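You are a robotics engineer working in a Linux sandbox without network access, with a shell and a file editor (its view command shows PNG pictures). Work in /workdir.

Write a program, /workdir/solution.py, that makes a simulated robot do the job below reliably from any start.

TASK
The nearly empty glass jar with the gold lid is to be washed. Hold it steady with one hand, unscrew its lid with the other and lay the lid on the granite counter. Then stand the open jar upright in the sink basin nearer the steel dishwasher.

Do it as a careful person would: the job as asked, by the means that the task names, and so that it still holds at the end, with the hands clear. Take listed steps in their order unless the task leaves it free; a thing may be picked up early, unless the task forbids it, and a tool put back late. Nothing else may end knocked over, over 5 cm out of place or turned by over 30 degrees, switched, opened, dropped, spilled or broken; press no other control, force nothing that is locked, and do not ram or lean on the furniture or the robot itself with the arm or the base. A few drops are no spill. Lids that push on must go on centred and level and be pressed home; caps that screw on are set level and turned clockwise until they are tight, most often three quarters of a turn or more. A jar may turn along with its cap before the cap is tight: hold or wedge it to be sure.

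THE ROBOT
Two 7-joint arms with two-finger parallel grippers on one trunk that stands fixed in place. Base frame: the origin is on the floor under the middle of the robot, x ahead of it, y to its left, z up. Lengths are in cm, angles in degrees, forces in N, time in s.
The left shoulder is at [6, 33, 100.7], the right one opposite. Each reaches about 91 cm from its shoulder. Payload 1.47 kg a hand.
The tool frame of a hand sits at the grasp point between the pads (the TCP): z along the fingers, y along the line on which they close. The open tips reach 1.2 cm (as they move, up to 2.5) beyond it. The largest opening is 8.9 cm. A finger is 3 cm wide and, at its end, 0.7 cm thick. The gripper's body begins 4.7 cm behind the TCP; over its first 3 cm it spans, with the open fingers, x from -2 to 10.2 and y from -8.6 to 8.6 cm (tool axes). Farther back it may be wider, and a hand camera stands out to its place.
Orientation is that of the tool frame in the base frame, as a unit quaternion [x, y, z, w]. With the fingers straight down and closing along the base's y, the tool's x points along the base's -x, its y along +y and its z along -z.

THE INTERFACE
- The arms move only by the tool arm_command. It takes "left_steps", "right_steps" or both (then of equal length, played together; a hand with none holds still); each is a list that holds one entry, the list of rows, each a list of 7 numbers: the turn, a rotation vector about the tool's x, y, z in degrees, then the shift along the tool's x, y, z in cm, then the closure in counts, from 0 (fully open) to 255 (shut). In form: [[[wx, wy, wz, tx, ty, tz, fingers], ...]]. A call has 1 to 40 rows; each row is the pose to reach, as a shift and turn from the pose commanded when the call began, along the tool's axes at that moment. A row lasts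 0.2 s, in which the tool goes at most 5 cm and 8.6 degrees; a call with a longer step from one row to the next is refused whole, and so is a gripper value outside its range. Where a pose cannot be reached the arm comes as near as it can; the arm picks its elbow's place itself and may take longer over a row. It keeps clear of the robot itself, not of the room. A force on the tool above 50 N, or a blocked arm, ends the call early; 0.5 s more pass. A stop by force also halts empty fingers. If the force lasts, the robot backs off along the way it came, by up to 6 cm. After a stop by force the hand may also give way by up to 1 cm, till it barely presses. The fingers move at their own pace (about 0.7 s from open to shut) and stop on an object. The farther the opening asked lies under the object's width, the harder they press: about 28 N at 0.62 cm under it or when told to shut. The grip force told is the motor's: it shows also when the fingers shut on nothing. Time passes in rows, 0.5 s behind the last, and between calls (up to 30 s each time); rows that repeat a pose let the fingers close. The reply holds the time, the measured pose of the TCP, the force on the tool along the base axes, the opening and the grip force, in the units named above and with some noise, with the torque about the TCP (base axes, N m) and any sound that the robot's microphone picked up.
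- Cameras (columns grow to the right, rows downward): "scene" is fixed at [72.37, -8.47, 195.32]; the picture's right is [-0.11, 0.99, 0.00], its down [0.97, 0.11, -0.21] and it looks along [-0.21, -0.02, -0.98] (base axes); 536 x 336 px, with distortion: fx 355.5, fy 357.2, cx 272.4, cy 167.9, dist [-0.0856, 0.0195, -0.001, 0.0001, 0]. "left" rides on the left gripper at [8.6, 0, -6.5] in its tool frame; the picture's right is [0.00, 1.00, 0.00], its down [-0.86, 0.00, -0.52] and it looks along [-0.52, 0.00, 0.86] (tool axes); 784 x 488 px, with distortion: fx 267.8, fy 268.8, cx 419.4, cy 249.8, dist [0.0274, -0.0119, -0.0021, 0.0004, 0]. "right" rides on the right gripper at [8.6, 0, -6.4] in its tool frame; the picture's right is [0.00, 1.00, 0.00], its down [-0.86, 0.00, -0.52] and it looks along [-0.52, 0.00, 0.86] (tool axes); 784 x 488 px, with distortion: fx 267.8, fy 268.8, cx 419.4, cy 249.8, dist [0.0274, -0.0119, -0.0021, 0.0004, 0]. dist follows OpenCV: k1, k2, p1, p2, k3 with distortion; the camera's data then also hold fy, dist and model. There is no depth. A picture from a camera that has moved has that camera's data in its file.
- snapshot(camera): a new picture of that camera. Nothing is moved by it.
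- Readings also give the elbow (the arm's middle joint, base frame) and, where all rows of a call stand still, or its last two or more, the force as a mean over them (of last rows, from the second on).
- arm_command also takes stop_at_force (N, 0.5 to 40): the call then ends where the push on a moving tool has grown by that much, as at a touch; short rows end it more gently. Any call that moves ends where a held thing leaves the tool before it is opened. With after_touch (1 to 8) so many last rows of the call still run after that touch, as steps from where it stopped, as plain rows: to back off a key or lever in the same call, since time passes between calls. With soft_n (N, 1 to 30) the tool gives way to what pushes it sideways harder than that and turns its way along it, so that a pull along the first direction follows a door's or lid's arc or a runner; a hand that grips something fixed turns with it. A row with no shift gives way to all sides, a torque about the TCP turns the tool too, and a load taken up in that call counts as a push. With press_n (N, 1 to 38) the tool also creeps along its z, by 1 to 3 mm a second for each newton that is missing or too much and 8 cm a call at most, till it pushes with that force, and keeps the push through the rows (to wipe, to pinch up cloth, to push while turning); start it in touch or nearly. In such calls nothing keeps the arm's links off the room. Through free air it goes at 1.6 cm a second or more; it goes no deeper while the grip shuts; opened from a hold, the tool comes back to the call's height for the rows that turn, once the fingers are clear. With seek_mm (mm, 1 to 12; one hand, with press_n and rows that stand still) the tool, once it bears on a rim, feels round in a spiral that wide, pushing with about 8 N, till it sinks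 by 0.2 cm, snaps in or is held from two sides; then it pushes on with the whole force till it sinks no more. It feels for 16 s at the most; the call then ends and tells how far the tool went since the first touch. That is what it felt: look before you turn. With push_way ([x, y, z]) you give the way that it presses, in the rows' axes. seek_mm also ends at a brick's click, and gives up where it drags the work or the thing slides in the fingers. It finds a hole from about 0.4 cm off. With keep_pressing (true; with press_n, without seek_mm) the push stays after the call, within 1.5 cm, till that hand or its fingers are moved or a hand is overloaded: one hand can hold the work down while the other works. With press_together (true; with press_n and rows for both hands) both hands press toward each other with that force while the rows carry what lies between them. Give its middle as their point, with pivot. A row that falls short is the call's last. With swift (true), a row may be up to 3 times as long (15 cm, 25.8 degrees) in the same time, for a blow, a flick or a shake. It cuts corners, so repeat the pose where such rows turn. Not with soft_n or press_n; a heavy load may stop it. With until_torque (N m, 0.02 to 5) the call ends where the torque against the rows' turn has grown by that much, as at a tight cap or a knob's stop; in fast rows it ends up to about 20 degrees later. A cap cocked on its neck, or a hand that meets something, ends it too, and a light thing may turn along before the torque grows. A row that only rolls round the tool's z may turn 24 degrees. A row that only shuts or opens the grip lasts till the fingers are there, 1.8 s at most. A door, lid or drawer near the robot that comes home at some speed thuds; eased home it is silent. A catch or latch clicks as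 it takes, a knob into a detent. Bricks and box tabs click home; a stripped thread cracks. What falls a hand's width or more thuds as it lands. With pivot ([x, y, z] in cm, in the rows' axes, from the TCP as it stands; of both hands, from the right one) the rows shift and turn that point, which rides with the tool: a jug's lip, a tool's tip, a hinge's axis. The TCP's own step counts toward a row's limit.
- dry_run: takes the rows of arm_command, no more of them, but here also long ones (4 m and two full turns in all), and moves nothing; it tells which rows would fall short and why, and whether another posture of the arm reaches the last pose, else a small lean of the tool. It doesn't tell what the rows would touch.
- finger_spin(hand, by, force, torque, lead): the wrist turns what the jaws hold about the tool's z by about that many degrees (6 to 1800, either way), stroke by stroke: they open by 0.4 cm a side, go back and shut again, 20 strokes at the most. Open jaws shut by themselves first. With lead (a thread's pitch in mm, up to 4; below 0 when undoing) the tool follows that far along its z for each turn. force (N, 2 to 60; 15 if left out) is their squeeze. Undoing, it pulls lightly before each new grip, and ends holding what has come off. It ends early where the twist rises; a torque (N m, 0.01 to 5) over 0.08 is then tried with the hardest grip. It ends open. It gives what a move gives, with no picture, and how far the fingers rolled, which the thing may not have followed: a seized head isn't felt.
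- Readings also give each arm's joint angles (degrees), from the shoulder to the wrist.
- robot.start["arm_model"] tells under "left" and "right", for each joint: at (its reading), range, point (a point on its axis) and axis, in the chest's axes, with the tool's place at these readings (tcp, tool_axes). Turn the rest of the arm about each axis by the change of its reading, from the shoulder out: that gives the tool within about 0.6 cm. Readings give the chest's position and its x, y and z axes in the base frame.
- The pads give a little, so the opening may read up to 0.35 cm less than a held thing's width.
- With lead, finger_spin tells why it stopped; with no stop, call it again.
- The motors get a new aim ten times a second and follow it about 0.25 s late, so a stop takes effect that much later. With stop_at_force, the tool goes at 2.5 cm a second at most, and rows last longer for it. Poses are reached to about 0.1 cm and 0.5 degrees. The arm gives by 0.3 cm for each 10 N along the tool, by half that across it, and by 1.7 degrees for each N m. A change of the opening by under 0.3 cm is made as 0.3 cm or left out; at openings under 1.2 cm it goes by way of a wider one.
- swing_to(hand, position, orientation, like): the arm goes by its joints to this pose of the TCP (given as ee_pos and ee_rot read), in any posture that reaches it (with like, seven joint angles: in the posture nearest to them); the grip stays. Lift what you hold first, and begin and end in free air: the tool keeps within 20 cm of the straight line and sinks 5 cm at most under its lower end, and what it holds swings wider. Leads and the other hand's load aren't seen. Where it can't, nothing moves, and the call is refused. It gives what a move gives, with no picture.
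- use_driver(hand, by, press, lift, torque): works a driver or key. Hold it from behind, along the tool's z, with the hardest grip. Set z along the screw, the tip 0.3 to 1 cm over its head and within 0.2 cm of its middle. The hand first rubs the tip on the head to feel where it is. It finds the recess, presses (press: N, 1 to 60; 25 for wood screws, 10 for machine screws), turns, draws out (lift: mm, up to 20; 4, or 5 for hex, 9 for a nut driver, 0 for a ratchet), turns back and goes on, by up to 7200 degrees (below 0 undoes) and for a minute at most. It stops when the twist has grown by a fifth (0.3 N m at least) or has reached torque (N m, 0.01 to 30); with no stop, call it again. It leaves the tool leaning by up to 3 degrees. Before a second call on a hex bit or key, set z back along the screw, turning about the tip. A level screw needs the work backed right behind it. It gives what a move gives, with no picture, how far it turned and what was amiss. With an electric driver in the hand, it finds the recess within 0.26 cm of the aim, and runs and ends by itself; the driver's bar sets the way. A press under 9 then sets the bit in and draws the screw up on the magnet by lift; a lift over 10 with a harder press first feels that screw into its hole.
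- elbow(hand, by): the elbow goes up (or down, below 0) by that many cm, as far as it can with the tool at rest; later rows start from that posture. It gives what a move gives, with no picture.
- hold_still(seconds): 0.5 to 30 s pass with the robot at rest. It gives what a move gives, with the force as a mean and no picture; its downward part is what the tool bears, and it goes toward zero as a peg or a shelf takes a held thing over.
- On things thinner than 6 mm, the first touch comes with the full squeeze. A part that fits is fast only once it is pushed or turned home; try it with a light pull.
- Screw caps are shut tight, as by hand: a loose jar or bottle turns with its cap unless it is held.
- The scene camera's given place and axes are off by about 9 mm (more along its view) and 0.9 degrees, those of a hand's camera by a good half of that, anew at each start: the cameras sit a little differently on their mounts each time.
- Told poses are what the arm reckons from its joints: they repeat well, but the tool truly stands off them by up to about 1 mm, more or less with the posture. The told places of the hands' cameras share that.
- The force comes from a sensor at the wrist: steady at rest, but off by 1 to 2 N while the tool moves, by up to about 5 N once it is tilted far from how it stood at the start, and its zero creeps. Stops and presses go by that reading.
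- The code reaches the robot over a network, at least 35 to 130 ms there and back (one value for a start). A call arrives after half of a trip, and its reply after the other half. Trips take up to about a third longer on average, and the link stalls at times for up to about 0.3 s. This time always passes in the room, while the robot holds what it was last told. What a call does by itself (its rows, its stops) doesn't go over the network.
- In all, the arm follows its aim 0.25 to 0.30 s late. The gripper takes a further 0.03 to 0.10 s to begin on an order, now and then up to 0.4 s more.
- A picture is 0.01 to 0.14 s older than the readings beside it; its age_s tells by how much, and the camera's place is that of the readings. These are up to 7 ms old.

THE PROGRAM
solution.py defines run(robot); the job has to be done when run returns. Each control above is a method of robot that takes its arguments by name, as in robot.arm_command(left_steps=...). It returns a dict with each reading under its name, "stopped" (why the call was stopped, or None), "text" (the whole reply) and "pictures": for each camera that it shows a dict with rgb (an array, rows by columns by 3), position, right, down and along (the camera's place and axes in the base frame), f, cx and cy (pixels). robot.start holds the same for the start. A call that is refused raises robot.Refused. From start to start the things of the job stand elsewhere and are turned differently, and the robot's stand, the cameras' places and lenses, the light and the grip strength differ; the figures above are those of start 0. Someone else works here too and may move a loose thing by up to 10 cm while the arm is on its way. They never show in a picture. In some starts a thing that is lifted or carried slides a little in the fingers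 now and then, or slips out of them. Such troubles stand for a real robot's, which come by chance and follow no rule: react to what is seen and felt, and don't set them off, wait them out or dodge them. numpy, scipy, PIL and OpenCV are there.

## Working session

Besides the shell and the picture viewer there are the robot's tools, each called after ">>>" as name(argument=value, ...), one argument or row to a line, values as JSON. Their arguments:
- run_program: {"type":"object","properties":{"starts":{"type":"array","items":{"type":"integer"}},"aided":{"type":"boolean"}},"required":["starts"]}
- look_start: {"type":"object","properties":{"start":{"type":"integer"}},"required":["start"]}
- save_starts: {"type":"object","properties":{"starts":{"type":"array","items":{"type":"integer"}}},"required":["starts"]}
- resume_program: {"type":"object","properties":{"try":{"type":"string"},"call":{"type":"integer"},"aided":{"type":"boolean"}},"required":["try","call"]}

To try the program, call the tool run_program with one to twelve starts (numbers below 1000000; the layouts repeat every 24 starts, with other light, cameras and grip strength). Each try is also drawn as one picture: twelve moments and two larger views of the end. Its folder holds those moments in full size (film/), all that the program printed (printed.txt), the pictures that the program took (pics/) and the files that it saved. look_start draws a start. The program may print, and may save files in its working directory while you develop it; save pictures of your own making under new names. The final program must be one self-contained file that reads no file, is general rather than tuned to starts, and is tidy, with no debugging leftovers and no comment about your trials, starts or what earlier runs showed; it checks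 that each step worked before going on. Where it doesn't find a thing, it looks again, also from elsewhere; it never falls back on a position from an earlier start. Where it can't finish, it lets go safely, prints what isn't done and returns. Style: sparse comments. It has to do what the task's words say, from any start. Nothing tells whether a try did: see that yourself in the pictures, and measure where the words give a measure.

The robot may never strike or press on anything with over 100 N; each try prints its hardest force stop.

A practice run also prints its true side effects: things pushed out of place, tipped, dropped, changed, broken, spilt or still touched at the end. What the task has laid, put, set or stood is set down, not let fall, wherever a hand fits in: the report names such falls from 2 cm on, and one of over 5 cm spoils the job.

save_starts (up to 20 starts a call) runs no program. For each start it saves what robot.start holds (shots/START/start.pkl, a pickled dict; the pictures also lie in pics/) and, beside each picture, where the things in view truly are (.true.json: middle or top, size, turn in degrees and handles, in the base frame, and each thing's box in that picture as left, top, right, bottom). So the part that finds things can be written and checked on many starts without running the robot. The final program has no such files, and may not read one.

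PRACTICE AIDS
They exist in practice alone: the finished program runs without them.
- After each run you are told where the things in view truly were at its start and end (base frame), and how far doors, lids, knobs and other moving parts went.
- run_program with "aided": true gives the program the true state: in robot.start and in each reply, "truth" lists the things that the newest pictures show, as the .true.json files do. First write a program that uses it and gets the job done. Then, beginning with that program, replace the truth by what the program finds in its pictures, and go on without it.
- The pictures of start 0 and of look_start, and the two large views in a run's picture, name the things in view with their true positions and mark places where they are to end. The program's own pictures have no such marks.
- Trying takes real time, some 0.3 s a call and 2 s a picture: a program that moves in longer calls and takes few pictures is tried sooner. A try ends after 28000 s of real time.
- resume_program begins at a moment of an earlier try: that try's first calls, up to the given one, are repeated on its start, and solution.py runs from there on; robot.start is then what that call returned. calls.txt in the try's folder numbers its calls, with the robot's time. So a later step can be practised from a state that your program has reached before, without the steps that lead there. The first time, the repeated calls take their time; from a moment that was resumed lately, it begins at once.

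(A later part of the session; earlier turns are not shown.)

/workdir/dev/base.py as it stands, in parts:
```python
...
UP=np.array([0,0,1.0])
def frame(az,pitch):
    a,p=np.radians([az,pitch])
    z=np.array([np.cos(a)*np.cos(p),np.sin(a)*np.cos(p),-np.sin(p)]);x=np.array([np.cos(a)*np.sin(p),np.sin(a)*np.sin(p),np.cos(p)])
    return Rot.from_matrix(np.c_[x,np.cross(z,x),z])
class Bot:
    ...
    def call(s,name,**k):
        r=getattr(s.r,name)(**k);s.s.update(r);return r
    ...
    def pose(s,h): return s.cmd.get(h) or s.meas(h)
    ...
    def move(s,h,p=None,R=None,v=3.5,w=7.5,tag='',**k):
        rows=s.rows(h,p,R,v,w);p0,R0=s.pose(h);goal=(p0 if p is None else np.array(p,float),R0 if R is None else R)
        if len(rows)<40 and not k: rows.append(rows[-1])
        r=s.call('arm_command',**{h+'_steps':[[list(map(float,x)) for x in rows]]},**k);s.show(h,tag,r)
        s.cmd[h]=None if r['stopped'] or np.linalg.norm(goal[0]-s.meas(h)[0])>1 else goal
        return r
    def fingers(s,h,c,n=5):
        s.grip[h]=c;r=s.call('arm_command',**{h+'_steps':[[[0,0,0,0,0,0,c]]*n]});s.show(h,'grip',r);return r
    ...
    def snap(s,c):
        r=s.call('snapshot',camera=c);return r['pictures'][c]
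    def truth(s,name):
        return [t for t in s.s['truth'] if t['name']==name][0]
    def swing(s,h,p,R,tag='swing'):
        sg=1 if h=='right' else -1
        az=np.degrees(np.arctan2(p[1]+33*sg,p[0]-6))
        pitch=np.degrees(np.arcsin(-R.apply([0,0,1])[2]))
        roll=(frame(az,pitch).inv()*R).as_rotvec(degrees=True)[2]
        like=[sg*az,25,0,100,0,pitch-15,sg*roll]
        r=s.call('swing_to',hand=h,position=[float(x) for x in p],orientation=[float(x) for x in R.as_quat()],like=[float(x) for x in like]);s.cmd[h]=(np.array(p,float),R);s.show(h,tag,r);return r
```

View /workdir/dev/m.png

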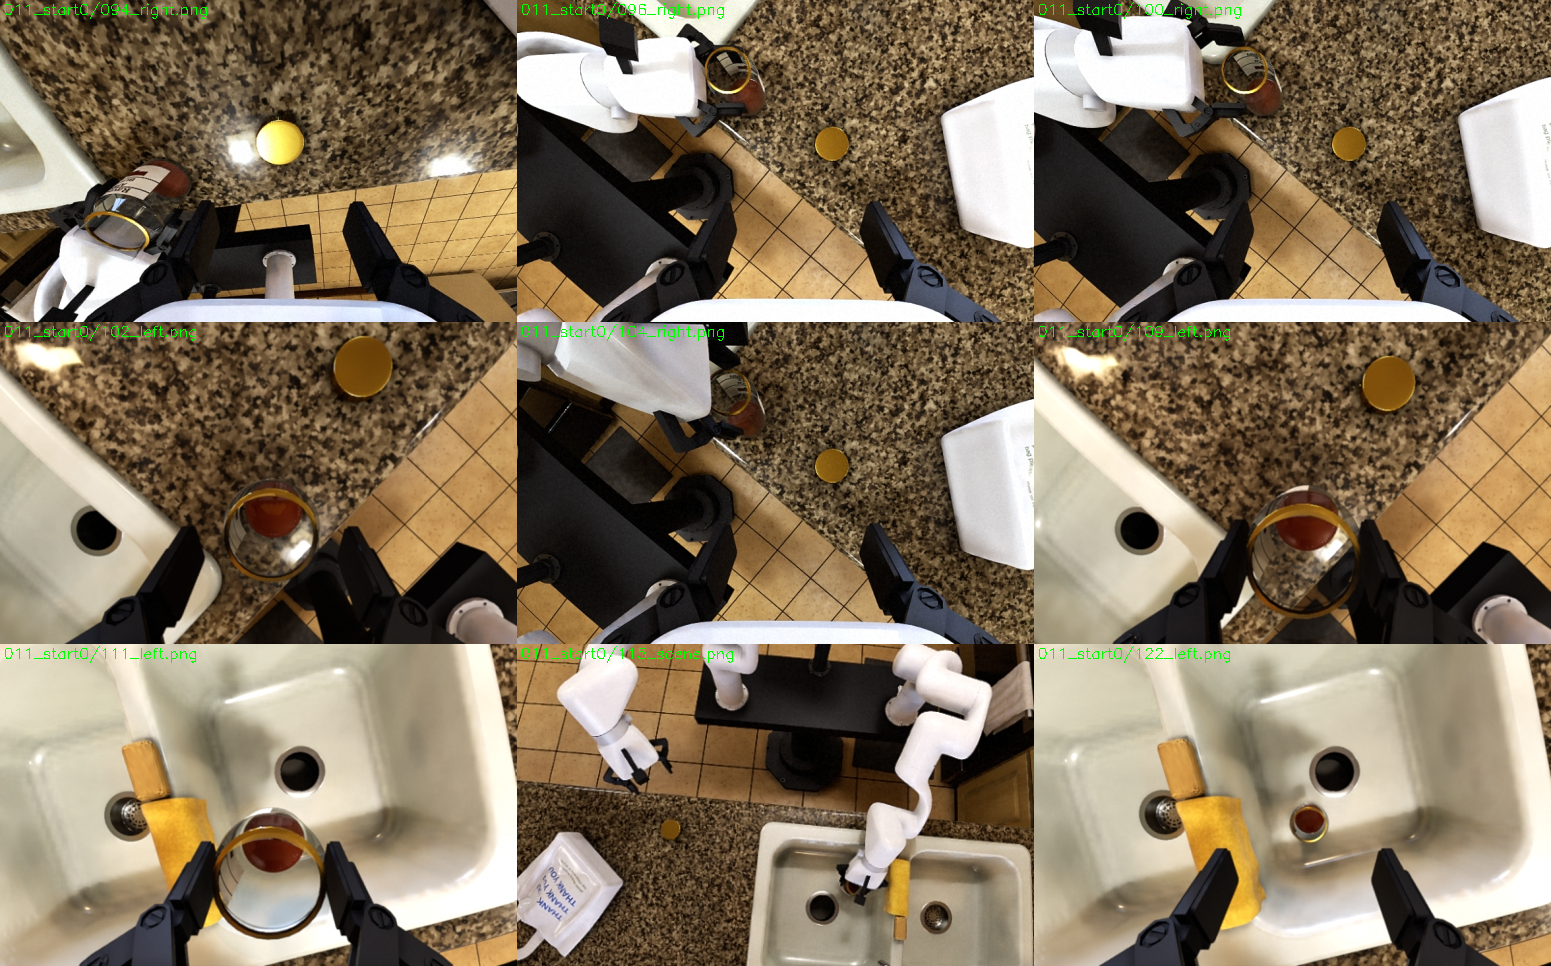

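```bash
cd /workdir; cat > dev/aided.py <<'E'
import json
LOG=[]
class Fail(Exception): pass
def run(robot):
    try: job(robot)
    except Fail as e: print('FAIL',e)
    finally: json.dump(LOG,open('log.json','w'))
def job(robot):
    b=Bot(robot)
    def show(h,tag,r):
        T=[(t['name'][-3:],t['centre'],t.get('tilt')) for t in b.s['truth'] if t['name'] in('lid','apple butter jar')]
        print(tag,h[0],r['time'],r[h+'_ee_pos'],'F',r[h+'_force'],'Mz',r[h+'_moment'][2],r[h+'_opening'],r[h+'_gripper_force'],T,(r['stopped'] or '')[:110],[l for l in r['text'].split('\n') if 'sound' in l or 'hear' in l or 'short' in l])
    b.show=show
    def look(c,tag):
        p=b.snap(c);LOG.append(dict(tag=tag,cam=c,truth=b.s['truth'],pos=list(p['position'])))
        t=[t for t in b.s['truth'] if t['name']=='apple butter jar']
        return np.array(t[0]['centre'][:2]+[91.5]) if t else None
    def az_of(h,p): return np.degrees(np.arctan2(p[1]+(33 if h=='right' else -33),p[0]-6))
    def fwd(az): return frame(az,0).apply([0,0,1])
    ys=b.truth('disposer sink')['top'][1];zc=91.5
    LOG.append(dict(tag='start',truth=b.s['truth']))
    W=np.array([58.5,ys-32,zc])
    b.swing('right',[56,-30,zc+25],frame(65,55),tag='B');jar=look('right','B')
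    b.swing('right',[52,-28,zc+24],frame(0,35),tag='A');jar=look('right','A')
    def watch():
        b.swing('right',W+[-6,-16,22],frame(40,55),tag='watch');return look('right','watch')
    for attempt in range(5):
        az=az_of('right',jar);R=frame(az,28)
        b.move('right',jar-fwd(az)*10+UP*16,R,tag='C1');j=look('right','C1')
        if np.linalg.norm(j-jar)>1: jar=j;print('MOVED');continue
        b.move('right',jar-fwd(az)*7.5+UP*8,R,tag='C2');j=look('right','C2')
        if np.linalg.norm(j-jar)>1: jar=j;print('MOVED');b.move('right',b.pose('right')[0]+UP*8);continue
        b.move('right',jar-fwd(az)*.5+UP*8,R,v=1.5,tag='in')
        b.fingers('right',255,1)
        if 6.7<b.s['right_opening']<7.5:
            r=b.move('right',b.pose('right')[0]+UP*1.5,R,v=.75,tag='lift')
            if not r['stopped']:
                az=az_of('right',W);R=frame(az,28)
                r=b.move('right',W-fwd(az)*.5+UP*9.5,R,v=2,tag='carry')
            if not r['stopped']: r=b.move('right',W-fwd(az)*.5+UP*7,R,v=.25,stop_at_force=4,tag='down')
            else: print('SLIP');look('right','slip');b.show('right','still',b.call('hold_still',seconds=1))
        b.fingers('right',0,1)
        b.move('right',b.pose('right')[0]-fwd(az)*7,R,v=2,tag='out')
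        b.move('right',b.pose('right')[0]+UP*9,R,tag='up')
        jar=watch()
        if np.linalg.norm(jar-W)<2.5: break
    else: raise Fail('fetch')
    azl=az_of('left',jar);fl=fwd(azl);RL=frame(azl,3)
    b.swing('left',jar-fl*13+UP*17,frame(azl,25),tag='L1');j=look('left','L1')
    b.move('left',jar-fl*8+UP*6.5,RL,tag='L2');j=look('left','L2')
    if np.linalg.norm(j-jar)>1: raise Fail('moved at left')
    b.move('left',jar-fl*.5+UP*6.5,RL,v=1.5,tag='Lin');b.fingers('left',255,1)
    jar=look('right','held')
    b.swing('right',jar+UP*22,frame(azl-40,90),tag='above');look('right','above')
    z=12.2
    for k in range(8):
        b.move('right',jar+UP*z,frame(azl-40,90),v=2,tag='back')
        b.fingers('right',255,1);z+=.07
        b.move('right',jar+UP*z,frame(azl+40,90),w=8,tag='turn')
        r=b.move('right',jar+UP*(z+.6),None,v=.3,tag='pull')
        if r['right_force'][2]>-2: break
        b.move('right',jar+UP*z,None,v=.3,tag='rest');b.fingers('right',40,1)
    b.move('right',jar+UP*(z+2.8),None,v=1,tag='off');look('right','off')
    S=W+[6,-14,0]
    for p,k in((S+UP*(z+2.8),{}),(S+UP*3.5,{}),(S+UP*.5,dict(stop_at_force=4))):
        r=b.move('right',p,None,v=.25 if k else 2.5,tag='lid',**k)
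        if r['stopped'] and not k: print('SLIP');look('right','lidslip');break
    b.fingers('right',0,1);b.move('right',b.pose('right')[0]*[1,1,0]+UP*(zc+17),tag='up');look('right','laid')
    jar2=watch()
    b.fingers('left',0,1)
    b.move('left',jar-fl*1.5+UP*9,frame(azl,10),v=1)
    b.move('left',jar-fl*1+UP*11,frame(azl,62),v=1);look('left','top')
    b.move('left',jar-fl*.3+UP*8.8,None,v=.75)
    b.fingers('left',255,1);look('left','gripped')
    T=np.array([75.7,ys-8,74.5]);az=az_of('left',T);R=frame(az,62)
    for p,Q,k in((jar-fl*.3+UP*12,None,{}),(T*[1,1,0]-fwd(az)*.3+UP*(zc+12),R,{}),(T-fwd(az)*.3+UP*11,R,{}),(T-fwd(az)*.3+UP*7,R,dict(stop_at_force=4))):
        r=b.move('left',p,Q,v=.25 if k else 2.5,tag='jar',**k);look('left','carry')
        if r['stopped'] and not k: print('SLIP');b.show('left','still',b.call('hold_still',seconds=1));break
    b.fingers('left',0,1)
    b.move('left',b.pose('left')[0]*[1,1,0]+UP*(zc+12)-fwd(az)*2,tag='up');look('left','end')
E
cat dev/base.py dev/aided.py > solution.py
```

```text
(no output)
```

>>> run_program(
  starts=[1,2,5,11,12,21],
  aided=true,
)

```text
start 1: the program ran to its end; ended at 113 s after 77 calls; force stops 0; side effects: none; picture: runs/012_start1/film.png
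truly, at the start (base frame, cm): apple butter jar middle [68.9, -22.5, 97.1], turned -96.0 degrees; disposer sink top [81.7, 12.5, 74.5], turned 0.0 degrees; lid middle [68.9, -22.5, 102.4], turned -97.0 degrees
truly, at the end (base frame, cm): apple butter jar middle [75.8, 4.5, 80.1], turned -68.0 degrees; disposer sink top [81.7, 12.5, 74.5], turned 0.0 degrees; lid middle [64.5, -33.5, 92.2], turned -131.0 degrees; yellow rag middle [72.4, 32.4, 91.5], its own corners [[64.3, 29.6, 88.4], [79.8, 29.4, 88.1], [80.4, 35.3, 89.6], [64.8, 35.6, 89.4]], 47% lying open; loofah scrubber middle [84.0, 32.6, 93.8]; faucet spout middle [102.4, 31.5, 100.8], turned to 33.0 degrees (shut -45.0, open 45.0); disposer plate middle [81.7, 12.5, 61.5], turned to 0.0 degrees (shut 0.0, open 360.0)
truly, parts that move: faucet spout turns from -45 (shut) to 45 (open) degrees: 33 at the start, 33 to 33 on the way, 33 at the end; disposer plate turns from 0 (shut) to 360 (open) degrees: 0 at the start, 0 to 0 on the way, 0 at the end
.5, 105.5], 0)]  []
lid r 84.4 [64.49, -33.5, 94.97] F [-0.1, -0.3, 0.0] Mz 0.02 6.05 27.4 [('jar', [58.5, -19.6, 97.2], 0), ('lid', [64.4, -33.5, 93.7], 0)]  []
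lid r 86.6 [64.54, -33.51, 93.61] F [0.1, -0.2, 1.0] Mz -0.01 6.05 27.3 [('jar', [58.5, -19.6, 97.2], 0), ('lid', [64.5, -33.5, 92.3], 0)] stopped in row 8 (right hand): the force on the tool changed by as much as was asked; the commanded pose now l []
grip r 87.8 [64.54, -33.51, 93.61] F [0.2, -0.1, 0.4] Mz 0.0 8.86 0.1 [('jar', [58.5, -19.6, 97.2], 0), ('lid', [64.5, -33.5, 92.2], 0)]  []
up r 89.6 [64.47, -33.48, 108.52] F [0.0, 0.1, 0.3] Mz 0.01 8.86 0.1 [('jar', [58.5, -19.6, 97.2], 0), ('lid', [64.5, -33.5, 92.2], 0)]  []
watch r 91.8 [52.46, -35.55, 113.52] F [-2.9, 0.8, 1.1] Mz -0.21 8.86 0.1 [('jar', [58.5, -19.6, 97.2], 0), ('lid', [64.5, -33.5, 92.2], 0)]  []
grip l 92.9 [58.12, -19.21, 98.03] F [3.2, -4.0, 0.3] Mz 0.22 8.89 0.0 [('jar', [58.5, -19.6, 97.1], 0), ('lid', [64.5, -33.5, 92.2], 0)]  []
 l 94.3 [57.39, -18.5, 100.49] F [3.2, -3.8, 0.2] Mz 0.18 8.89 0.0 [('jar', [58.5, -19.6, 97.1], 0), ('lid', [64.5, -33.5, 92.2], 0)]  []
 l 96.5 [57.76, -18.89, 102.51] F [1.4, -0.3, 0.1] Mz -0.02 8.89 0.0 [('jar', [58.5, -19.6, 97.1], 0), ('lid', [64.5, -33.5, 92.2], 0)]  []
 l 98.2 [58.26, -19.34, 100.33] F [1.8, -0.4, 0.0] Mz -0.04 8.89 0.1 [('jar', [58.5, -19.6, 97.1], 0), ('lid', [64.5, -33.5, 92.2], 0)]  []
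grip l 99.9 [58.25, -19.33, 100.34] F [1.4, 0.1, 0.1] Mz -0.05 6.95 28.0 [('jar', [58.5, -19.6, 97.1], 0), ('lid', [64.5, -33.5, 92.2], 0)]  []
jar l 101.2 [58.3, -19.38, 103.5] F [1.5, -0.2, -2.0] Mz -0.02 6.95 27.9 [('jar', [58.6, -19.6, 100.3], 0), ('lid', [64.5, -33.5, 92.2], 0)]  []
jar l 104.5 [75.41, 4.61, 103.51] F [2.1, 0.1, -2.1] Mz -0.04 6.95 28.0 [('jar', [75.8, 4.5, 100.3], 0), ('lid', [64.5, -33.5, 92.2], 0)]  []
jar l 106.9 [75.41, 4.61, 85.51] F [2.3, -0.1, -2.1] Mz -0.02 6.95 27.7 [('jar', [75.7, 4.5, 82.3], 0), ('lid', [64.5, -33.5, 92.2], 0)]  []
jar l 109.9 [75.44, 4.58, 83.34] F [2.6, -0.3, 0.1] Mz 0.0 6.95 28.1 [('jar', [75.8, 4.5, 80.2], 0), ('lid', [64.5, -33.5, 92.2], 0)] stopped in row 12 (left hand): the force on the tool changed by as much as was asked; the commanded pose now l []
grip l 111.0 [75.43, 4.58, 83.34] F [1.9, -0.2, -0.1] Mz 0.0 8.89 0.1 [('jar', [75.8, 4.5, 80.1], 0), ('lid', [64.5, -33.5, 92.2], 0)]  []
up l 113.0 [73.55, 5.37, 103.53] F [2.0, -0.1, -0.2] Mz -0.03 8.89 0.0 [('jar', [75.8, 4.5, 80.1], 0), ('lid', [64.5, -33.5, 92.2], 0)]  []

start 2: the program ran to its end; ended at 113 s after 77 calls; force stops 0; side effects: none; picture: runs/012_start2/film.png
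truly, at the start (base frame, cm): apple butter jar middle [72.5, -35.4, 97.1], turned -46.0 degrees; disposer sink top [81.7, 12.5, 74.5], turned 0.0 degrees
truly, at the end (base frame, cm): apple butter jar middle [76.2, 4.4, 80.1], turned -7.0 degrees; disposer sink top [81.7, 12.5, 74.5], turned 0.0 degrees; lid middle [64.4, -33.6, 92.2], turned -71.0 degrees; yellow rag middle [72.4, 32.4, 91.5], its own corners [[64.3, 29.6, 88.4], [79.8, 29.4, 88.1], [80.4, 35.3, 89.6], [64.8, 35.6, 89.4]], 47% lying open; loofah scrubber middle [84.0, 32.6, 93.8]; faucet spout middle [102.4, 31.5, 100.8], turned to 33.0 degrees (shut -45.0, open 45.0); disposer plate middle [81.7, 12.5, 61.5], turned to 0.0 degrees (shut 0.0, open 360.0)
truly, parts that move: dishwasher cycle button slides from 0 (shut) to 2 (open) mm: -0 at the start, -0 to -0 on the way, -0 at the end; faucet spout turns from -45 (shut) to 45 (open) degrees: 33 at the start, 33 to 33 on the way, 33 at the end; disposer plate turns from 0 (shut) to 360 (open) degrees: 0 at the start, 0 to 0 on the way, 0 at the end
.2], 0), ('lid', [64.4, -33.5, 105.5], 0)]  []
lid r 84.9 [64.47, -33.53, 95.0] F [0.0, -0.1, 0.1] Mz 0.0 6.11 27.7 [('jar', [58.8, -19.4, 97.2], 0), ('lid', [64.4, -33.5, 93.7], 0)]  []
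lid r 87.0 [64.47, -33.53, 93.62] F [0.1, -0.4, 0.9] Mz 0.01 6.11 27.5 [('jar', [58.8, -19.4, 97.2], 0), ('lid', [64.4, -33.5, 92.4], 0)] stopped in row 8 (right hand): the force on the tool changed by as much as was asked; the commanded pose now l []
grip r 88.2 [64.47, -33.54, 93.61] F [0.1, -0.2, 0.0] Mz 0.0 8.9 0.1 [('jar', [58.8, -19.4, 97.2], 0), ('lid', [64.4, -33.6, 92.2], 0)]  []
up r 90.0 [64.5, -33.51, 108.5] F [0.1, 0.0, 0.0] Mz 0.01 8.9 0.1 [('jar', [58.8, -19.4, 97.2], 0), ('lid', [64.4, -33.6, 92.2], 0)]  []
watch r 92.2 [52.48, -35.52, 113.57] F [0.1, 0.0, 0.8] Mz 0.01 8.9 0.0 [('jar', [58.8, -19.4, 97.2], 0), ('lid', [64.4, -33.6, 92.2], 0)]  []
grip l 93.3 [58.43, -19.03, 97.99] F [1.2, 0.3, 0.5] Mz -0.16 8.9 0.1 [('jar', [58.8, -19.4, 97.1], 0), ('lid', [64.4, -33.6, 92.2], 0)]  []
 l 94.7 [57.71, -18.39, 100.44] F [1.3, 0.2, 0.3] Mz -0.16 8.9 0.1 [('jar', [58.8, -19.4, 97.1], 0), ('lid', [64.4, -33.6, 92.2], 0)]  []
 l 96.9 [58.09, -18.73, 102.49] F [0.3, -0.4, -0.2] Mz 0.0 8.9 0.1 [('jar', [58.8, -19.4, 97.1], 0), ('lid', [64.4, -33.6, 92.2], 0)]  []
 l 98.6 [58.6, -19.26, 100.31] F [0.4, 0.1, 0.0] Mz -0.02 8.9 0.0 [('jar', [58.8, -19.4, 97.1], 0), ('lid', [64.4, -33.6, 92.2], 0)]  []
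grip l 100.3 [58.64, -19.3, 100.31] F [0.6, 0.8, 0.0] Mz -0.02 6.91 27.8 [('jar', [58.8, -19.5, 97.2], 0), ('lid', [64.4, -33.6, 92.2], 0)]  []
jar l 101.6 [58.57, -19.26, 103.51] F [0.1, 0.1, -2.0] Mz 0.0 6.91 28.2 [('jar', [58.8, -19.5, 100.4], 0), ('lid', [64.4, -33.6, 92.2], 0)]  []
jar l 104.8 [75.44, 4.68, 103.56] F [0.4, 0.0, -1.8] Mz 0.0 6.91 28.2 [('jar', [75.6, 4.6, 99.7], 5), ('lid', [64.4, -33.6, 92.2], 0)]  []
jar l 107.3 [75.37, 4.75, 85.42] F [0.2, -0.4, -1.7] Mz 0.04 6.91 28.1 [('jar', [75.5, 4.7, 81.5], 7), ('lid', [64.4, -33.6, 92.2], 0)]  []
jar l 109.2 [75.42, 4.72, 84.37] F [0.4, 0.1, -1.5] Mz 0.0 6.91 28.5 [('jar', [75.5, 4.7, 80.4], 7), ('lid', [64.4, -33.6, 92.2], 0)] stopped in row 7 (left hand): the force on the tool changed by as much as was asked; the commanded pose now li []
grip l 110.7 [75.42, 4.71, 84.38] F [0.3, 0.1, 0.0] Mz 0.0 8.9 0.0 [('jar', [76.2, 4.4, 80.1], 0), ('lid', [64.4, -33.6, 92.2], 0)]  []
up l 112.8 [73.54, 5.44, 103.52] F [0.5, -0.3, 0.0] Mz 0.01 8.9 0.2 [('jar', [76.2, 4.4, 80.1], 0), ('lid', [64.4, -33.6, 92.2], 0)]  []

start 5: the program ran to its end; ended at 114 s after 77 calls; force stops 0; side effects: none; picture: runs/012_start5/film.png
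truly, at the start (base frame, cm): apple butter jar middle [65.4, -27.8, 97.1], turned -168.0 degrees; disposer sink top [81.7, 17.5, 74.5], turned 0.0 degrees
truly, at the end (base frame, cm): apple butter jar middle [76.2, 9.4, 80.1], turned -124.0 degrees; disposer sink top [81.7, 17.5, 74.5], turned 0.0 degrees; lid middle [64.5, -28.5, 92.2], turned 177.0 degrees; yellow rag middle [72.4, 37.4, 91.5], its own corners [[64.3, 34.6, 88.4], [79.8, 34.4, 88.1], [80.4, 40.3, 89.6], [64.8, 40.6, 89.4]], 47% lying open; loofah scrubber middle [84.0, 37.6, 93.8]; faucet spout middle [102.4, 36.5, 100.8], turned to 33.0 degrees (shut -45.0, open 45.0); faucet lever middle [103.3, 37.5, 106.3], turned to -0.0 degrees (shut 0.0, open 28.0); disposer plate middle [81.7, 17.5, 61.5], turned to 0.0 degrees (shut 0.0, open 360.0)
truly, parts that move: dishwasher cycle button slides from 0 (shut) to 2 (open) mm: -0 at the start, -0 to -0 on the way, -0 at the end; faucet spout turns from -45 (shut) to 45 (open) degrees: 33 at the start, 33 to 33 on the way, 33 at the end; faucet lever turns from 0 (shut) to 28 (open) degrees: -0 at the start, -0 to -0 on the way, -0 at the end; disposer plate turns from 0 (shut) to 360 (open) degrees: 0 at the start, 0 to 0 on the way, 0 at the end
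 -28.5, 105.5], 0)]  []
lid r 86.0 [64.44, -28.53, 94.92] F [0.0, -0.1, -0.1] Mz 0.01 6.05 26.2 [('jar', [58.6, -14.4, 97.1], 0), ('lid', [64.4, -28.5, 94.1], 0)]  []
lid r 88.2 [64.53, -28.5, 93.64] F [0.2, 0.2, 0.3] Mz 0.01 6.05 26.4 [('jar', [58.6, -14.4, 97.1], 0), ('lid', [64.5, -28.5, 92.8], 0)] stopped in row 8 (right hand): the force on the tool changed by as much as was asked; the commanded pose now l []
grip r 89.3 [64.52, -28.5, 93.64] F [0.3, 0.4, -0.5] Mz 0.0 8.88 0.0 [('jar', [58.6, -14.4, 97.1], 0), ('lid', [64.5, -28.5, 92.2], 0)]  []
up r 91.1 [64.46, -28.51, 108.59] F [0.1, -0.1, -0.1] Mz 0.0 8.88 0.0 [('jar', [58.6, -14.4, 97.2], 0), ('lid', [64.5, -28.5, 92.2], 0)]  []
watch r 93.2 [52.45, -30.48, 113.52] F [-0.2, 0.2, -0.4] Mz -0.01 8.88 0.1 [('jar', [58.6, -14.4, 97.1], 0), ('lid', [64.5, -28.5, 92.2], 0)]  []
grip l 94.5 [58.23, -14.07, 98.02] F [-0.7, 0.1, 0.6] Mz 0.04 8.88 0.0 [('jar', [58.6, -14.4, 97.1], 0), ('lid', [64.5, -28.5, 92.2], 0)]  []
 l 95.9 [57.47, -13.42, 100.52] F [-0.7, 0.2, -0.3] Mz 0.02 8.88 0.0 [('jar', [58.6, -14.4, 97.1], 0), ('lid', [64.5, -28.5, 92.2], 0)]  []
 l 98.1 [57.87, -13.75, 102.54] F [0.0, 0.4, 0.5] Mz -0.03 8.88 0.1 [('jar', [58.6, -14.4, 97.1], 0), ('lid', [64.5, -28.5, 92.2], 0)]  []
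 l 99.7 [58.37, -14.18, 100.3] F [0.0, 0.1, 0.6] Mz -0.01 8.88 0.1 [('jar', [58.6, -14.4, 97.1], 0), ('lid', [64.5, -28.5, 92.2], 0)]  []
grip l 101.4 [58.37, -14.18, 100.32] F [0.1, 0.1, 0.4] Mz 0.0 6.96 28.2 [('jar', [58.6, -14.4, 97.1], 0), ('lid', [64.5, -28.5, 92.2], 0)]  []
jar l 102.7 [58.41, -14.25, 103.48] F [-0.1, 0.1, -2.2] Mz 0.0 6.96 27.6 [('jar', [58.6, -14.4, 100.3], 0), ('lid', [64.5, -28.5, 92.2], 0)]  []
jar l 105.9 [75.42, 9.64, 103.51] F [-0.1, 0.1, -1.9] Mz 0.0 6.91 27.1 [('jar', [75.7, 9.6, 100.1], 2), ('lid', [64.5, -28.5, 92.2], 0)]  []
jar l 108.4 [75.34, 9.63, 85.56] F [-0.5, -0.2, -1.9] Mz 0.02 6.91 27.8 [('jar', [75.6, 9.6, 81.8], 5), ('lid', [64.5, -28.5, 92.2], 0)]  []
jar l 110.7 [75.41, 9.6, 84.11] F [-0.2, 0.0, -1.9] Mz 0.0 6.91 28.1 [('jar', [75.7, 9.5, 80.4], 5), ('lid', [64.5, -28.5, 92.2], 0)] stopped in row 9 (left hand): the force on the tool changed by as much as was asked; the commanded pose now li []
grip l 111.8 [75.43, 9.68, 84.12] F [-0.3, 0.4, 0.1] Mz -0.02 8.88 0.1 [('jar', [76.2, 9.4, 80.1], 0), ('lid', [64.5, -28.5, 92.2], 0)]  []
up l 113.7 [73.47, 10.31, 103.57] F [-0.7, 0.1, 0.1] Mz 0.01 8.88 0.1 [('jar', [76.2, 9.4, 80.1], 0), ('lid', [64.5, -28.5, 92.2], 0)]  []

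start 11: the program ran to its end; ended at 87 s after 65 calls; force stops 0; side effects: apple butter jar tipped; picture: runs/012_start11/film.png
truly, at the start (base frame, cm): apple butter jar middle [82.5, -14.0, 97.1], turned -159.0 degrees; disposer sink top [81.7, 17.5, 74.5], turned 0.0 degrees
truly, at the end (base frame, cm): apple butter jar middle [62.9, -22.2, 95.1], turned -175.0 degrees; disposer sink top [81.7, 17.5, 74.5], turned 0.0 degrees; lid middle [63.3, -27.4, 95.1], turned -175.0 degrees
2, 106.52] F [0.1, -0.4, 0.1] Mz -0.01 0.0 22.8 [('jar', [63.4, -20.9, 95.0], 90), ('lid', [63.2, -26.1, 95.0], 90)]  []
lid r 63.6 [64.51, -28.55, 106.56] F [0.4, -0.5, 0.0] Mz 0.01 0.0 22.9 [('jar', [63.4, -20.9, 95.0], 90), ('lid', [63.2, -26.1, 95.0], 90)]  []
lid r 65.4 [64.6, -28.86, 95.4] F [0.2, -3.7, 6.3] Mz 0.02 0.0 22.2 [('jar', [63.5, -20.9, 95.2], 97), ('lid', [63.3, -26.1, 94.6], 97)]  []
lid r 66.7 [64.63, -28.94, 95.34] F [0.0, -0.5, 1.1] Mz 0.02 0.0 22.5 [('jar', [63.5, -20.9, 95.2], 96), ('lid', [63.4, -26.1, 94.7], 96)] stopped in row 3 (right hand): the force on the tool changed by as much as was asked; the commanded pose now l []
grip r 68.1 [65.03, -30.92, 95.74] F [7.6, -22.3, 3.9] Mz -0.27 8.51 0.1 [('jar', [64.1, -19.4, 95.4], 86), ('lid', [64.3, -24.6, 95.8], 86)]  []
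up r 69.7 [64.7, -28.72, 108.09] F [0.1, -0.1, 0.1] Mz -0.01 8.87 0.0 [('jar', [64.1, -21.5, 95.1], 90), ('lid', [63.6, -26.7, 95.1], 90)]  []
watch r 72.0 [52.44, -30.56, 113.47] F [-0.1, -0.3, -0.2] Mz -0.01 8.87 0.0 [('jar', [64.1, -21.5, 95.1], 90), ('lid', [63.6, -26.7, 95.1], 90)]  []
grip l 73.5 [58.61, -13.94, 98.06] F [0.0, -0.6, 0.0] Mz 0.09 8.87 0.0 [('jar', [64.1, -21.5, 95.1], 90), ('lid', [63.6, -26.7, 95.1], 90)]  []
 l 76.0 [62.14, -19.77, 100.59] F [0.1, -0.3, 0.0] Mz 0.04 8.87 0.0 [('jar', [63.2, -21.4, 95.1], 90), ('lid', [62.6, -26.6, 95.1], 90)]  []
 l 78.2 [62.5, -20.1, 102.55] F [-0.1, -0.4, -0.1] Mz 0.02 8.87 0.0 [('jar', [63.1, -21.4, 95.1], 90), ('lid', [62.5, -26.6, 95.1], 90)]  []
 l 79.9 [63.02, -20.6, 100.32] F [-0.5, -0.4, 0.0] Mz 0.05 8.87 0.0 [('jar', [63.1, -21.4, 95.1], 90), ('lid', [62.5, -26.6, 95.1], 90)]  []
grip l 82.0 [63.27, -20.35, 101.26] F [0.9, 2.9, 8.1] Mz 0.02 0.0 22.3 [('jar', [62.9, -22.2, 95.0], 90), ('lid', [63.2, -27.4, 95.0], 90)]  []
jar l 83.1 [63.01, -20.54, 103.36] F [-0.2, -0.4, -0.1] Mz 0.03 0.0 23.0 [('jar', [62.9, -22.2, 95.1], 90), ('lid', [63.3, -27.4, 95.1], 90)] stopped in row 3 (left hand): the held thing left the tool; the commanded pose is now the measured one []
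SLIP
still l 84.8 [63.01, -20.54, 103.38] F [-0.2, -0.5, -0.1] Mz 0.04 0.0 22.5 [('jar', [62.9, -22.2, 95.1], 90), ('lid', [63.3, -27.4, 95.1], 90)]  []
grip l 86.2 [63.01, -20.54, 103.38] F [-0.2, -0.5, 0.0] Mz 0.04 8.87 0.0 [('jar', [62.9, -22.2, 95.1], 90), ('lid', [63.3, -27.4, 95.1], 90)]  []
up l 87.2 [61.13, -19.92, 103.51] F [-0.4, -0.3, -0.3] Mz 0.03 8.87 0.0 [('jar', [62.9, -22.2, 95.1], 90), ('lid', [63.3, -27.4, 95.1], 90)]  []

start 12: the program ran to its end; ended at 116 s after 77 calls; force stops 0; side effects: none; picture: runs/012_start12/film.png
truly, at the start (base frame, cm): apple butter jar middle [72.4, -42.8, 97.1], turned -134.0 degrees; disposer sink top [81.7, 12.5, 74.5], turned 0.0 degrees
truly, at the end (base frame, cm): apple butter jar middle [75.7, 4.5, 80.1], turned -89.0 degrees; disposer sink top [81.7, 12.5, 74.5], turned 0.0 degrees; lid middle [64.4, -33.4, 92.2], turned -152.0 degrees; yellow rag middle [72.4, 32.4, 91.5], its own corners [[64.3, 29.6, 88.4], [79.8, 29.4, 88.1], [80.4, 35.3, 89.6], [64.8, 35.6, 89.4]], 47% lying open; loofah scrubber middle [84.0, 32.6, 93.8]; squeezed lemon half middle [104.7, -6.8, 94.3], turned -50.0 degrees; faucet spout middle [102.4, 31.5, 100.8], turned to 33.0 degrees (shut -45.0, open 45.0); disposer plate middle [81.7, 12.5, 61.5], turned to 0.0 degrees (shut 0.0, open 360.0); paper towel roll middle [110.3, -19.2, 106.7], turned 0.0 degrees
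truly, parts that move: dishwasher cycle button slides from 0 (shut) to 2 (open) mm: -0 at the start, -0 to -0 on the way, -0 at the end; dishwasher start button slides from 0 (shut) to 2 (open) mm: -0 at the start, -0 to -0 on the way, -0 at the end; faucet spout turns from -45 (shut) to 45 (open) degrees: 33 at the start, 33 to 33 on the way, 33 at the end; disposer plate turns from 0 (shut) to 360 (open) degrees: 0 at the start, 0 to 0 on the way, 0 at the end
], 0)]  []
lid r 88.2 [64.45, -33.49, 95.0] F [0.1, -0.2, 0.2] Mz 0.0 6.08 27.9 [('jar', [58.5, -19.4, 97.2], 0), ('lid', [64.3, -33.5, 93.7], 0)]  []
lid r 90.3 [64.49, -33.48, 93.63] F [-0.1, -0.1, 0.7] Mz -0.01 6.08 27.7 [('jar', [58.5, -19.4, 97.2], 0), ('lid', [64.3, -33.4, 92.4], 0)] stopped in row 8 (right hand): the force on the tool changed by as much as was asked; the commanded pose now l []
grip r 91.3 [64.48, -33.48, 93.62] F [-0.1, -0.1, 0.2] Mz 0.0 8.88 0.1 [('jar', [58.5, -19.4, 97.2], 0), ('lid', [64.4, -33.4, 92.2], 0)]  []
up r 93.1 [64.44, -33.51, 108.49] F [0.2, -0.1, 0.0] Mz -0.01 8.88 0.0 [('jar', [58.5, -19.4, 97.2], 0), ('lid', [64.4, -33.4, 92.2], 0)]  []
watch r 95.3 [52.5, -35.54, 113.53] F [-0.1, -0.7, -0.1] Mz 0.03 8.88 0.1 [('jar', [58.5, -19.4, 97.2], 0), ('lid', [64.4, -33.4, 92.2], 0)]  []
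grip l 96.4 [58.24, -19.13, 98.05] F [-0.7, 1.5, 0.4] Mz -0.09 8.83 0.1 [('jar', [58.5, -19.4, 97.1], 0), ('lid', [64.4, -33.4, 92.2], 0)]  []
 l 97.8 [57.52, -18.39, 100.55] F [-0.7, 1.3, 0.1] Mz -0.06 8.83 0.0 [('jar', [58.5, -19.4, 97.1], 0), ('lid', [64.4, -33.4, 92.2], 0)]  []
 l 100.0 [57.86, -18.82, 102.52] F [-0.5, 0.2, 0.4] Mz 0.01 8.83 0.0 [('jar', [58.5, -19.4, 97.1], 0), ('lid', [64.4, -33.4, 92.2], 0)]  []
 l 101.6 [58.34, -19.29, 100.34] F [-0.4, 0.5, 0.3] Mz -0.01 8.83 0.0 [('jar', [58.5, -19.4, 97.1], 0), ('lid', [64.4, -33.4, 92.2], 0)]  []
grip l 103.3 [58.35, -19.28, 100.31] F [-0.3, 0.4, 0.5] Mz -0.01 7.12 28.0 [('jar', [58.5, -19.4, 97.1], 0), ('lid', [64.4, -33.4, 92.2], 0)]  []
jar l 104.5 [58.35, -19.26, 103.48] F [-0.3, 0.4, -1.7] Mz 0.0 7.12 27.3 [('jar', [58.5, -19.4, 100.3], 0), ('lid', [64.4, -33.4, 92.2], 0)]  []
jar l 107.8 [75.47, 4.58, 103.55] F [-0.3, 0.8, -1.2] Mz -0.04 7.12 27.7 [('jar', [75.7, 4.5, 100.4], 0), ('lid', [64.4, -33.4, 92.2], 0)]  []
jar l 110.2 [75.45, 4.65, 85.54] F [-0.6, 0.5, -1.1] Mz -0.02 7.12 27.4 [('jar', [75.6, 4.6, 82.4], 0), ('lid', [64.4, -33.4, 92.2], 0)]  []
jar l 113.2 [75.5, 4.55, 83.33] F [-0.4, 0.3, 0.3] Mz -0.01 7.12 27.5 [('jar', [75.7, 4.5, 80.2], 0), ('lid', [64.4, -33.4, 92.2], 0)] stopped in row 12 (left hand): the force on the tool changed by as much as was asked; the commanded pose now l []
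grip l 114.3 [75.5, 4.56, 83.33] F [-0.6, 0.5, 0.7] Mz -0.01 8.88 0.1 [('jar', [75.7, 4.5, 80.1], 0), ('lid', [64.4, -33.4, 92.2], 0)]  []
up l 116.2 [73.65, 5.37, 103.59] F [-0.8, 0.6, 0.9] Mz -0.02 8.88 0.0 [('jar', [75.7, 4.5, 80.1], 0), ('lid', [64.4, -33.4, 92.2], 0)]  []

start 21: the program ran to its end; ended at 116 s after 77 calls; force stops 0; side effects: none; picture: runs/012_start21/film.png
truly, at the start (base frame, cm): apple butter jar middle [90.4, -25.7, 97.1], turned 95.0 degrees; disposer sink top [81.7, 12.5, 74.5], turned 0.0 degrees
truly, at the end (base frame, cm): apple butter jar middle [75.7, 4.6, 80.1], turned 120.0 degrees; disposer sink top [81.7, 12.5, 74.5], turned 0.0 degrees; lid middle [64.6, -33.5, 92.2], turned 62.0 degrees; yellow rag middle [72.4, 32.4, 91.5], its own corners [[64.3, 29.6, 88.4], [79.8, 29.4, 88.1], [80.4, 35.3, 89.6], [64.8, 35.6, 89.4]], 47% lying open; loofah scrubber middle [84.0, 32.6, 93.8]; squeezed lemon half middle [104.7, -6.8, 94.3], turned -50.0 degrees; hand soap bottle middle [109.0, 0.5, 100.4], turned -62.0 degrees; hand soap pump middle [108.7, 1.1, 110.7], slid to -0.0 (shut 0.0, open 1.3); disposer plate middle [81.7, 12.5, 61.5], turned to 0.0 degrees (shut 0.0, open 360.0); paper towel roll middle [110.3, -19.2, 106.7], turned 0.0 degrees; dish foam bottle middle [118.2, 5.3, 102.7], turned -50.0 degrees
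truly, parts that move: hand soap pump slides from 0 (shut) to 13 (open) mm: -0 at the start, -0 to -0 on the way, -0 at the end; spray bottle trigger turns from 0 (shut) to 20 (open) degrees: -0 at the start, -0 to -0 on the way, -0 at the end; disposer plate turns from 0 (shut) to 360 (open) degrees: 0 at the start, 0 to 0 on the way, 0 at the end
5.6], 0)]  []
lid r 87.4 [64.47, -33.46, 95.05] F [-0.3, 0.1, 0.3] Mz 0.0 6.12 27.4 [('jar', [58.5, -19.5, 97.1], 0), ('lid', [64.5, -33.5, 93.8], 0)]  []
lid r 89.5 [64.48, -33.46, 93.61] F [0.1, -0.2, 1.0] Mz 0.01 6.12 27.3 [('jar', [58.5, -19.5, 97.1], 0), ('lid', [64.6, -33.5, 92.4], 0)] stopped in row 8 (right hand): the force on the tool changed by as much as was asked; the commanded pose now l []
grip r 90.5 [64.47, -33.46, 93.6] F [-0.1, -0.2, 0.6] Mz 0.0 8.88 0.1 [('jar', [58.5, -19.5, 97.1], 0), ('lid', [64.6, -33.5, 92.2], 0)]  []
up r 92.3 [64.49, -33.52, 108.55] F [-0.5, -0.3, 0.7] Mz 0.0 8.88 0.1 [('jar', [58.5, -19.5, 97.2], 0), ('lid', [64.6, -33.5, 92.2], 0)]  []
watch r 94.6 [52.5, -35.52, 113.52] F [-0.4, -0.6, 0.0] Mz 0.01 8.88 0.0 [('jar', [58.5, -19.5, 97.2], 0), ('lid', [64.6, -33.5, 92.2], 0)]  []
grip l 95.7 [58.14, -19.16, 98.03] F [0.1, 1.2, -0.5] Mz -0.2 8.88 0.1 [('jar', [58.5, -19.5, 97.1], 0), ('lid', [64.6, -33.5, 92.2], 0)]  []
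 l 97.1 [57.43, -18.42, 100.43] F [0.0, 0.8, -0.4] Mz -0.16 8.88 0.0 [('jar', [58.5, -19.5, 97.1], 0), ('lid', [64.6, -33.5, 92.2], 0)]  []
 l 99.3 [57.81, -18.8, 102.58] F [-0.1, 0.4, 0.2] Mz -0.04 8.88 0.1 [('jar', [58.5, -19.5, 97.1], 0), ('lid', [64.6, -33.5, 92.2], 0)]  []
 l 101.0 [58.28, -19.29, 100.34] F [-0.1, 0.3, 0.0] Mz -0.03 8.88 0.1 [('jar', [58.5, -19.5, 97.1], 0), ('lid', [64.6, -33.5, 92.2], 0)]  []
grip l 102.8 [58.27, -19.29, 100.34] F [-0.3, 0.3, 0.1] Mz -0.02 7.17 27.7 [('jar', [58.5, -19.5, 97.1], 0), ('lid', [64.6, -33.5, 92.2], 0)]  []
jar l 104.0 [58.29, -19.3, 103.51] F [-0.1, 0.4, -1.9] Mz -0.04 7.17 28.4 [('jar', [58.5, -19.5, 100.3], 0), ('lid', [64.6, -33.5, 92.2], 0)]  []
jar l 107.3 [75.48, 4.56, 103.54] F [-0.4, 0.1, -2.0] Mz -0.02 7.11 26.3 [('jar', [75.7, 4.5, 100.3], 1), ('lid', [64.6, -33.5, 92.2], 0)]  []
jar l 109.8 [75.47, 4.61, 85.5] F [-0.1, 0.0, -1.8] Mz -0.03 7.11 26.8 [('jar', [75.7, 4.6, 82.2], 1), ('lid', [64.6, -33.5, 92.2], 0)]  []
jar l 112.7 [75.51, 4.57, 83.45] F [-0.1, -0.1, 0.4] Mz -0.02 7.11 26.3 [('jar', [75.7, 4.5, 80.2], 1), ('lid', [64.6, -33.5, 92.2], 0)] stopped in row 11 (left hand): the force on the tool changed by as much as was asked; the commanded pose now l []
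grip l 113.8 [75.51, 4.57, 83.45] F [-0.6, 0.0, 0.5] Mz -0.02 8.88 0.1 [('jar', [75.7, 4.6, 80.1], 0), ('lid', [64.6, -33.5, 92.2], 0)]  []
up l 115.8 [73.65, 5.36, 103.53] F [-0.3, 0.1, 0.2] Mz -0.04 8.88 0.1 [('jar', [75.7, 4.6, 80.1], 0), ('lid', [64.6, -33.5, 92.2], 0)]  []
```

```bash
cd /workdir; head -30 runs/012_start11/printed.txt | sed 's/, (.lid.*)\]//; s/\[\]$//' | cut -c1-200; grep -l "MOVED\|SLIP" runs/012*/printed.txt; for s in 1 2 5 12 21; do echo $s; grep "^lift\|^carry\|^down\|^turn" runs/012_start$s/printed.txt | sed 's/, (.lid.*)\]//; s/\[\]$//' | cut -c1-120 | head -4; done
```

```text
B r 2.0 [56.04, -30.04, 116.52] F [0.3, -0.2, 0.6] Mz 0.02 8.87 0.0 [('jar', [82.5, -14.0, 97.1], 0)  
A r 5.0 [52.02, -27.98, 115.52] F [-0.2, -0.2, -0.3] Mz 0.01 8.87 0.2 [('jar', [82.5, -14.0, 97.1], 0)  
C1 r 7.7 [72.78, -16.32, 107.52] F [0.1, 0.3, -0.1] Mz -0.05 8.87 0.1 [('jar', [82.5, -14.0, 97.1], 0)  
C2 r 9.4 [75.27, -15.84, 99.52] F [0.1, 0.1, -0.3] Mz -0.03 8.87 0.0 [('jar', [82.5, -14.0, 97.1], 0)  
in r 11.3 [81.94, -14.1, 99.45] F [0.0, 0.1, -0.2] Mz -0.04 8.87 0.1 [('jar', [82.5, -14.0, 97.1], 0)  
grip r 12.9 [82.05, -14.1, 99.54] F [0.6, 0.1, -0.2] Mz 0.02 7.13 27.9 [('jar', [82.6, -14.2, 97.2], 0)  
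lift r 14.3 [82.01, -14.1, 101.0] F [0.1, 0.3, -2.2] Mz -0.04 7.13 28.3 [('jar', [82.6, -14.2, 98.6], 0)  
carry r 17.7 [57.97, -14.7, 101.01] F [0.1, 0.0, -2.1] Mz 0.0 7.13 27.7 [('jar', [58.6, -14.7, 98.7], 0)  
down r 20.0 [58.04, -14.61, 99.44] F [0.3, -0.1, -0.8] Mz 0.0 7.13 28.1 [('jar', [58.6, -14.6, 97.2], 0) stopped in row 9 (right hand): the force on the tool changed by as much as was asked; the comma
grip r 21.3 [57.97, -14.7, 99.45] F [0.3, 0.1, -0.2] Mz -0.01 8.87 0.0 [('jar', [58.6, -14.6, 97.1], 0)  
out r 22.9 [51.43, -16.99, 99.41] F [0.1, -0.1, -0.3] Mz 0.0 8.87 0.1 [('jar', [58.6, -14.6, 97.1], 0)  
up r 24.4 [51.4, -17.0, 108.47] F [0.2, -0.1, -0.1] Mz 0.01 8.87 0.1 [('jar', [58.6, -14.6, 97.1], 0)  
watch r 29.3 [52.48, -30.56, 113.49] F [0.1, -0.3, -0.1] Mz 0.01 8.87 0.1 [('jar', [53.1, -21.5, 95.1], 90)  
C1 r 31.4 [43.33, -23.85, 107.46] F [0.0, 0.2, -0.1] Mz -0.03 8.87 0.0 [('jar', [53.1, -21.5, 95.1], 90)  
C2 r 33.0 [45.84, -23.25, 99.45] F [0.2, -0.1, -0.1] Mz -0.02 8.87 0.0 [('jar', [53.1, -21.5, 95.1], 90)  
in r 34.9 [52.65, -21.6, 99.53] F [-0.2, -0.2, -0.4] Mz -0.05 8.87 0.1 [('jar', [55.2, -20.0, 95.1], 90)  
grip r 36.3 [52.65, -21.64, 99.48] F [0.0, -0.1, -0.2] Mz 0.0 0.0 23.1 [('jar', [54.7, -16.1, 95.1], 90) stopped in row 1 (right hand): the held thing left the tool; the commanded pose is now the meas
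grip r 37.7 [52.64, -21.62, 99.48] F [-0.1, -0.1, -0.1] Mz -0.01 8.87 0.0 [('jar', [59.0, -14.3, 95.1], 90)  
out r 39.4 [45.79, -23.31, 99.49] F [0.1, -0.1, -0.3] Mz 0.0 8.87 0.1 [('jar', [59.0, -14.3, 95.1], 90)  
up r 40.8 [45.84, -23.24, 108.49] F [0.2, -0.1, -0.1] Mz 0.01 8.87 0.2 [('jar', [59.0, -14.3, 95.1], 90)  
watch r 42.7 [52.53, -30.53, 113.5] F [0.1, -0.2, -0.1] Mz 0.0 8.87 0.2 [('jar', [59.0, -14.3, 95.1], 90)  
L1 l 46.7 [49.32, -5.67, 108.48] F [-0.2, -0.5, -0.3] Mz 0.08 8.87 0.1 [('jar', [59.0, -14.3, 95.1], 90)  
L2 l 48.4 [53.06, -8.96, 98.03] F [0.2, -0.5, -0.1] Mz 0.07 8.87 0.0 [('jar', [59.0, -14.3, 95.1], 90)  
Lin l 50.4 [58.63, -13.94, 98.02] F [0.6, 0.0, 0.6] Mz 0.1 8.87 0.0 [('jar', [59.8, -16.8, 95.0], 90)  
grip l 52.2 [58.62, -13.94, 98.04] F [-0.6, 0.0, 0.1] Mz 0.15 0.0 22.7 [('jar', [63.3, -20.8, 95.0], 90)  
above r 53.2 [52.54, -30.57, 113.48] F [0.0, 0.0, 0.5] Mz -0.03 8.87 0.0 [('jar', [63.4, -20.9, 95.0], 90) stopped (left hand): the held thing left the tool; the commanded pose is now the measured one
back r 55.1 [56.79, -26.88, 105.49] F [0.0, -0.1, -0.1] Mz 0.0 8.87 0.0 [('jar', [63.4, -20.9, 95.0], 90)  
grip r 56.6 [56.81, -26.88, 105.49] F [0.1, -0.2, -0.1] Mz 0.01 0.0 22.3 [('jar', [63.4, -20.9, 95.0], 90)  
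turn r 59.0 [63.36, -20.81, 103.74] F [0.0, -0.3, 0.0] Mz 0.01 0.0 22.3 [('jar', [63.4, -20.9, 95.0], 90)  
pull r 60.4 [63.34, -20.83, 104.34] F [0.0, -0.4, -0.1] Mz 0.01 0.0 22.2 [('jar', [63.4, -20.9, 95.0], 90)  
runs/012_start11/printed.txt
1
lift r 13.0 [68.39, -22.57, 100.94] F [-3.4, 0.1, -1.4] Mz -0.07 6.91 27.9 [('jar', [68.9, -22.5, 98.6], 0)  
carry r 14.9 [57.97, -19.64, 101.02] F [-3.5, 0.4, -1.3] Mz -0.16 6.91 27.8 [('jar', [58.5, -19.5, 98.7], 0)  
down r 17.3 [58.04, -19.63, 99.5] F [-3.9, 0.2, 0.6] Mz -0.15 6.91 27.9 [('jar', [58.5, -19.5, 97.2], 0) stopped in row 
turn r 43.2 [58.54, -19.59, 103.86] F [0.5, 0.1, 3.4] Mz -0.05 6.08 27.7 [('jar', [58.5, -19.6, 97.2], 0)  
2
lift r 13.3 [71.98, -35.36, 101.02] F [0.8, -0.8, -1.6] Mz 0.08 6.94 27.7 [('jar', [72.5, -35.4, 98.6], 0)  
carry r 16.3 [58.0, -19.65, 100.93] F [0.4, -0.6, -1.2] Mz 0.08 6.91 27.8 [('jar', [58.5, -19.5, 98.2], 3)  
down r 18.2 [58.03, -19.64, 100.01] F [0.7, -0.7, 0.5] Mz 0.1 6.91 27.4 [('jar', [58.5, -19.5, 97.3], 3) stopped in row 
turn r 44.5 [58.81, -19.48, 103.83] F [0.6, 1.3, 0.9] Mz -0.01 6.05 27.4 [('jar', [58.8, -19.5, 97.2], 0)  
5
lift r 15.4 [64.86, -27.85, 101.0] F [-0.3, 0.3, -1.8] Mz -0.02 7.08 28.2 [('jar', [65.4, -27.7, 98.7], 0)  
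carry r 17.8 [58.0, -14.6, 100.94] F [-0.4, 0.4, -1.8] Mz -0.04 6.91 23.8 [('jar', [58.6, -14.3, 98.5], 1)  
down r 20.0 [58.06, -14.67, 99.6] F [-0.1, 1.2, -0.6] Mz -0.12 6.91 24.1 [('jar', [58.6, -14.4, 97.2], 0) stopped in row
turn r 46.0 [58.62, -14.41, 103.83] F [-0.1, -0.3, -0.2] Mz -0.02 6.12 28.2 [('jar', [58.6, -14.4, 97.2], 0)  
12
lift r 16.2 [71.92, -42.75, 100.97] F [-1.4, -0.6, -2.0] Mz 0.11 7.12 27.4 [('jar', [72.4, -42.8, 98.6], 0)  
carry r 19.7 [57.96, -19.65, 101.01] F [-0.9, -1.2, -2.0] Mz 0.11 7.12 27.5 [('jar', [58.5, -19.5, 98.7], 0)  
down r 22.1 [58.09, -19.6, 99.5] F [-0.9, -1.0, -0.5] Mz 0.08 7.12 28.0 [('jar', [58.6, -19.4, 97.2], 0) stopped in row 
turn r 47.7 [58.57, -19.45, 103.82] F [0.5, -0.7, 0.0] Mz -0.01 6.0 27.7 [('jar', [58.5, -19.4, 97.1], 0)  
21
lift r 14.1 [89.92, -25.75, 101.01] F [0.2, -0.3, -4.1] Mz 0.04 7.17 27.9 [('jar', [90.4, -25.7, 98.7], 0)  
carry r 18.3 [57.98, -19.69, 100.96] F [0.2, -0.7, -3.7] Mz 0.08 7.17 27.1 [('jar', [58.4, -19.6, 98.4], 0)  
down r 20.5 [58.05, -19.58, 99.73] F [-0.1, -0.6, -1.7] Mz 0.07 7.17 27.6 [('jar', [58.5, -19.5, 97.2], 0) stopped in ro
turn r 46.5 [58.49, -19.47, 103.77] F [0.1, -0.3, 0.6] Mz -0.03 6.09 28.0 [('jar', [58.5, -19.5, 97.1], 0)  
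```

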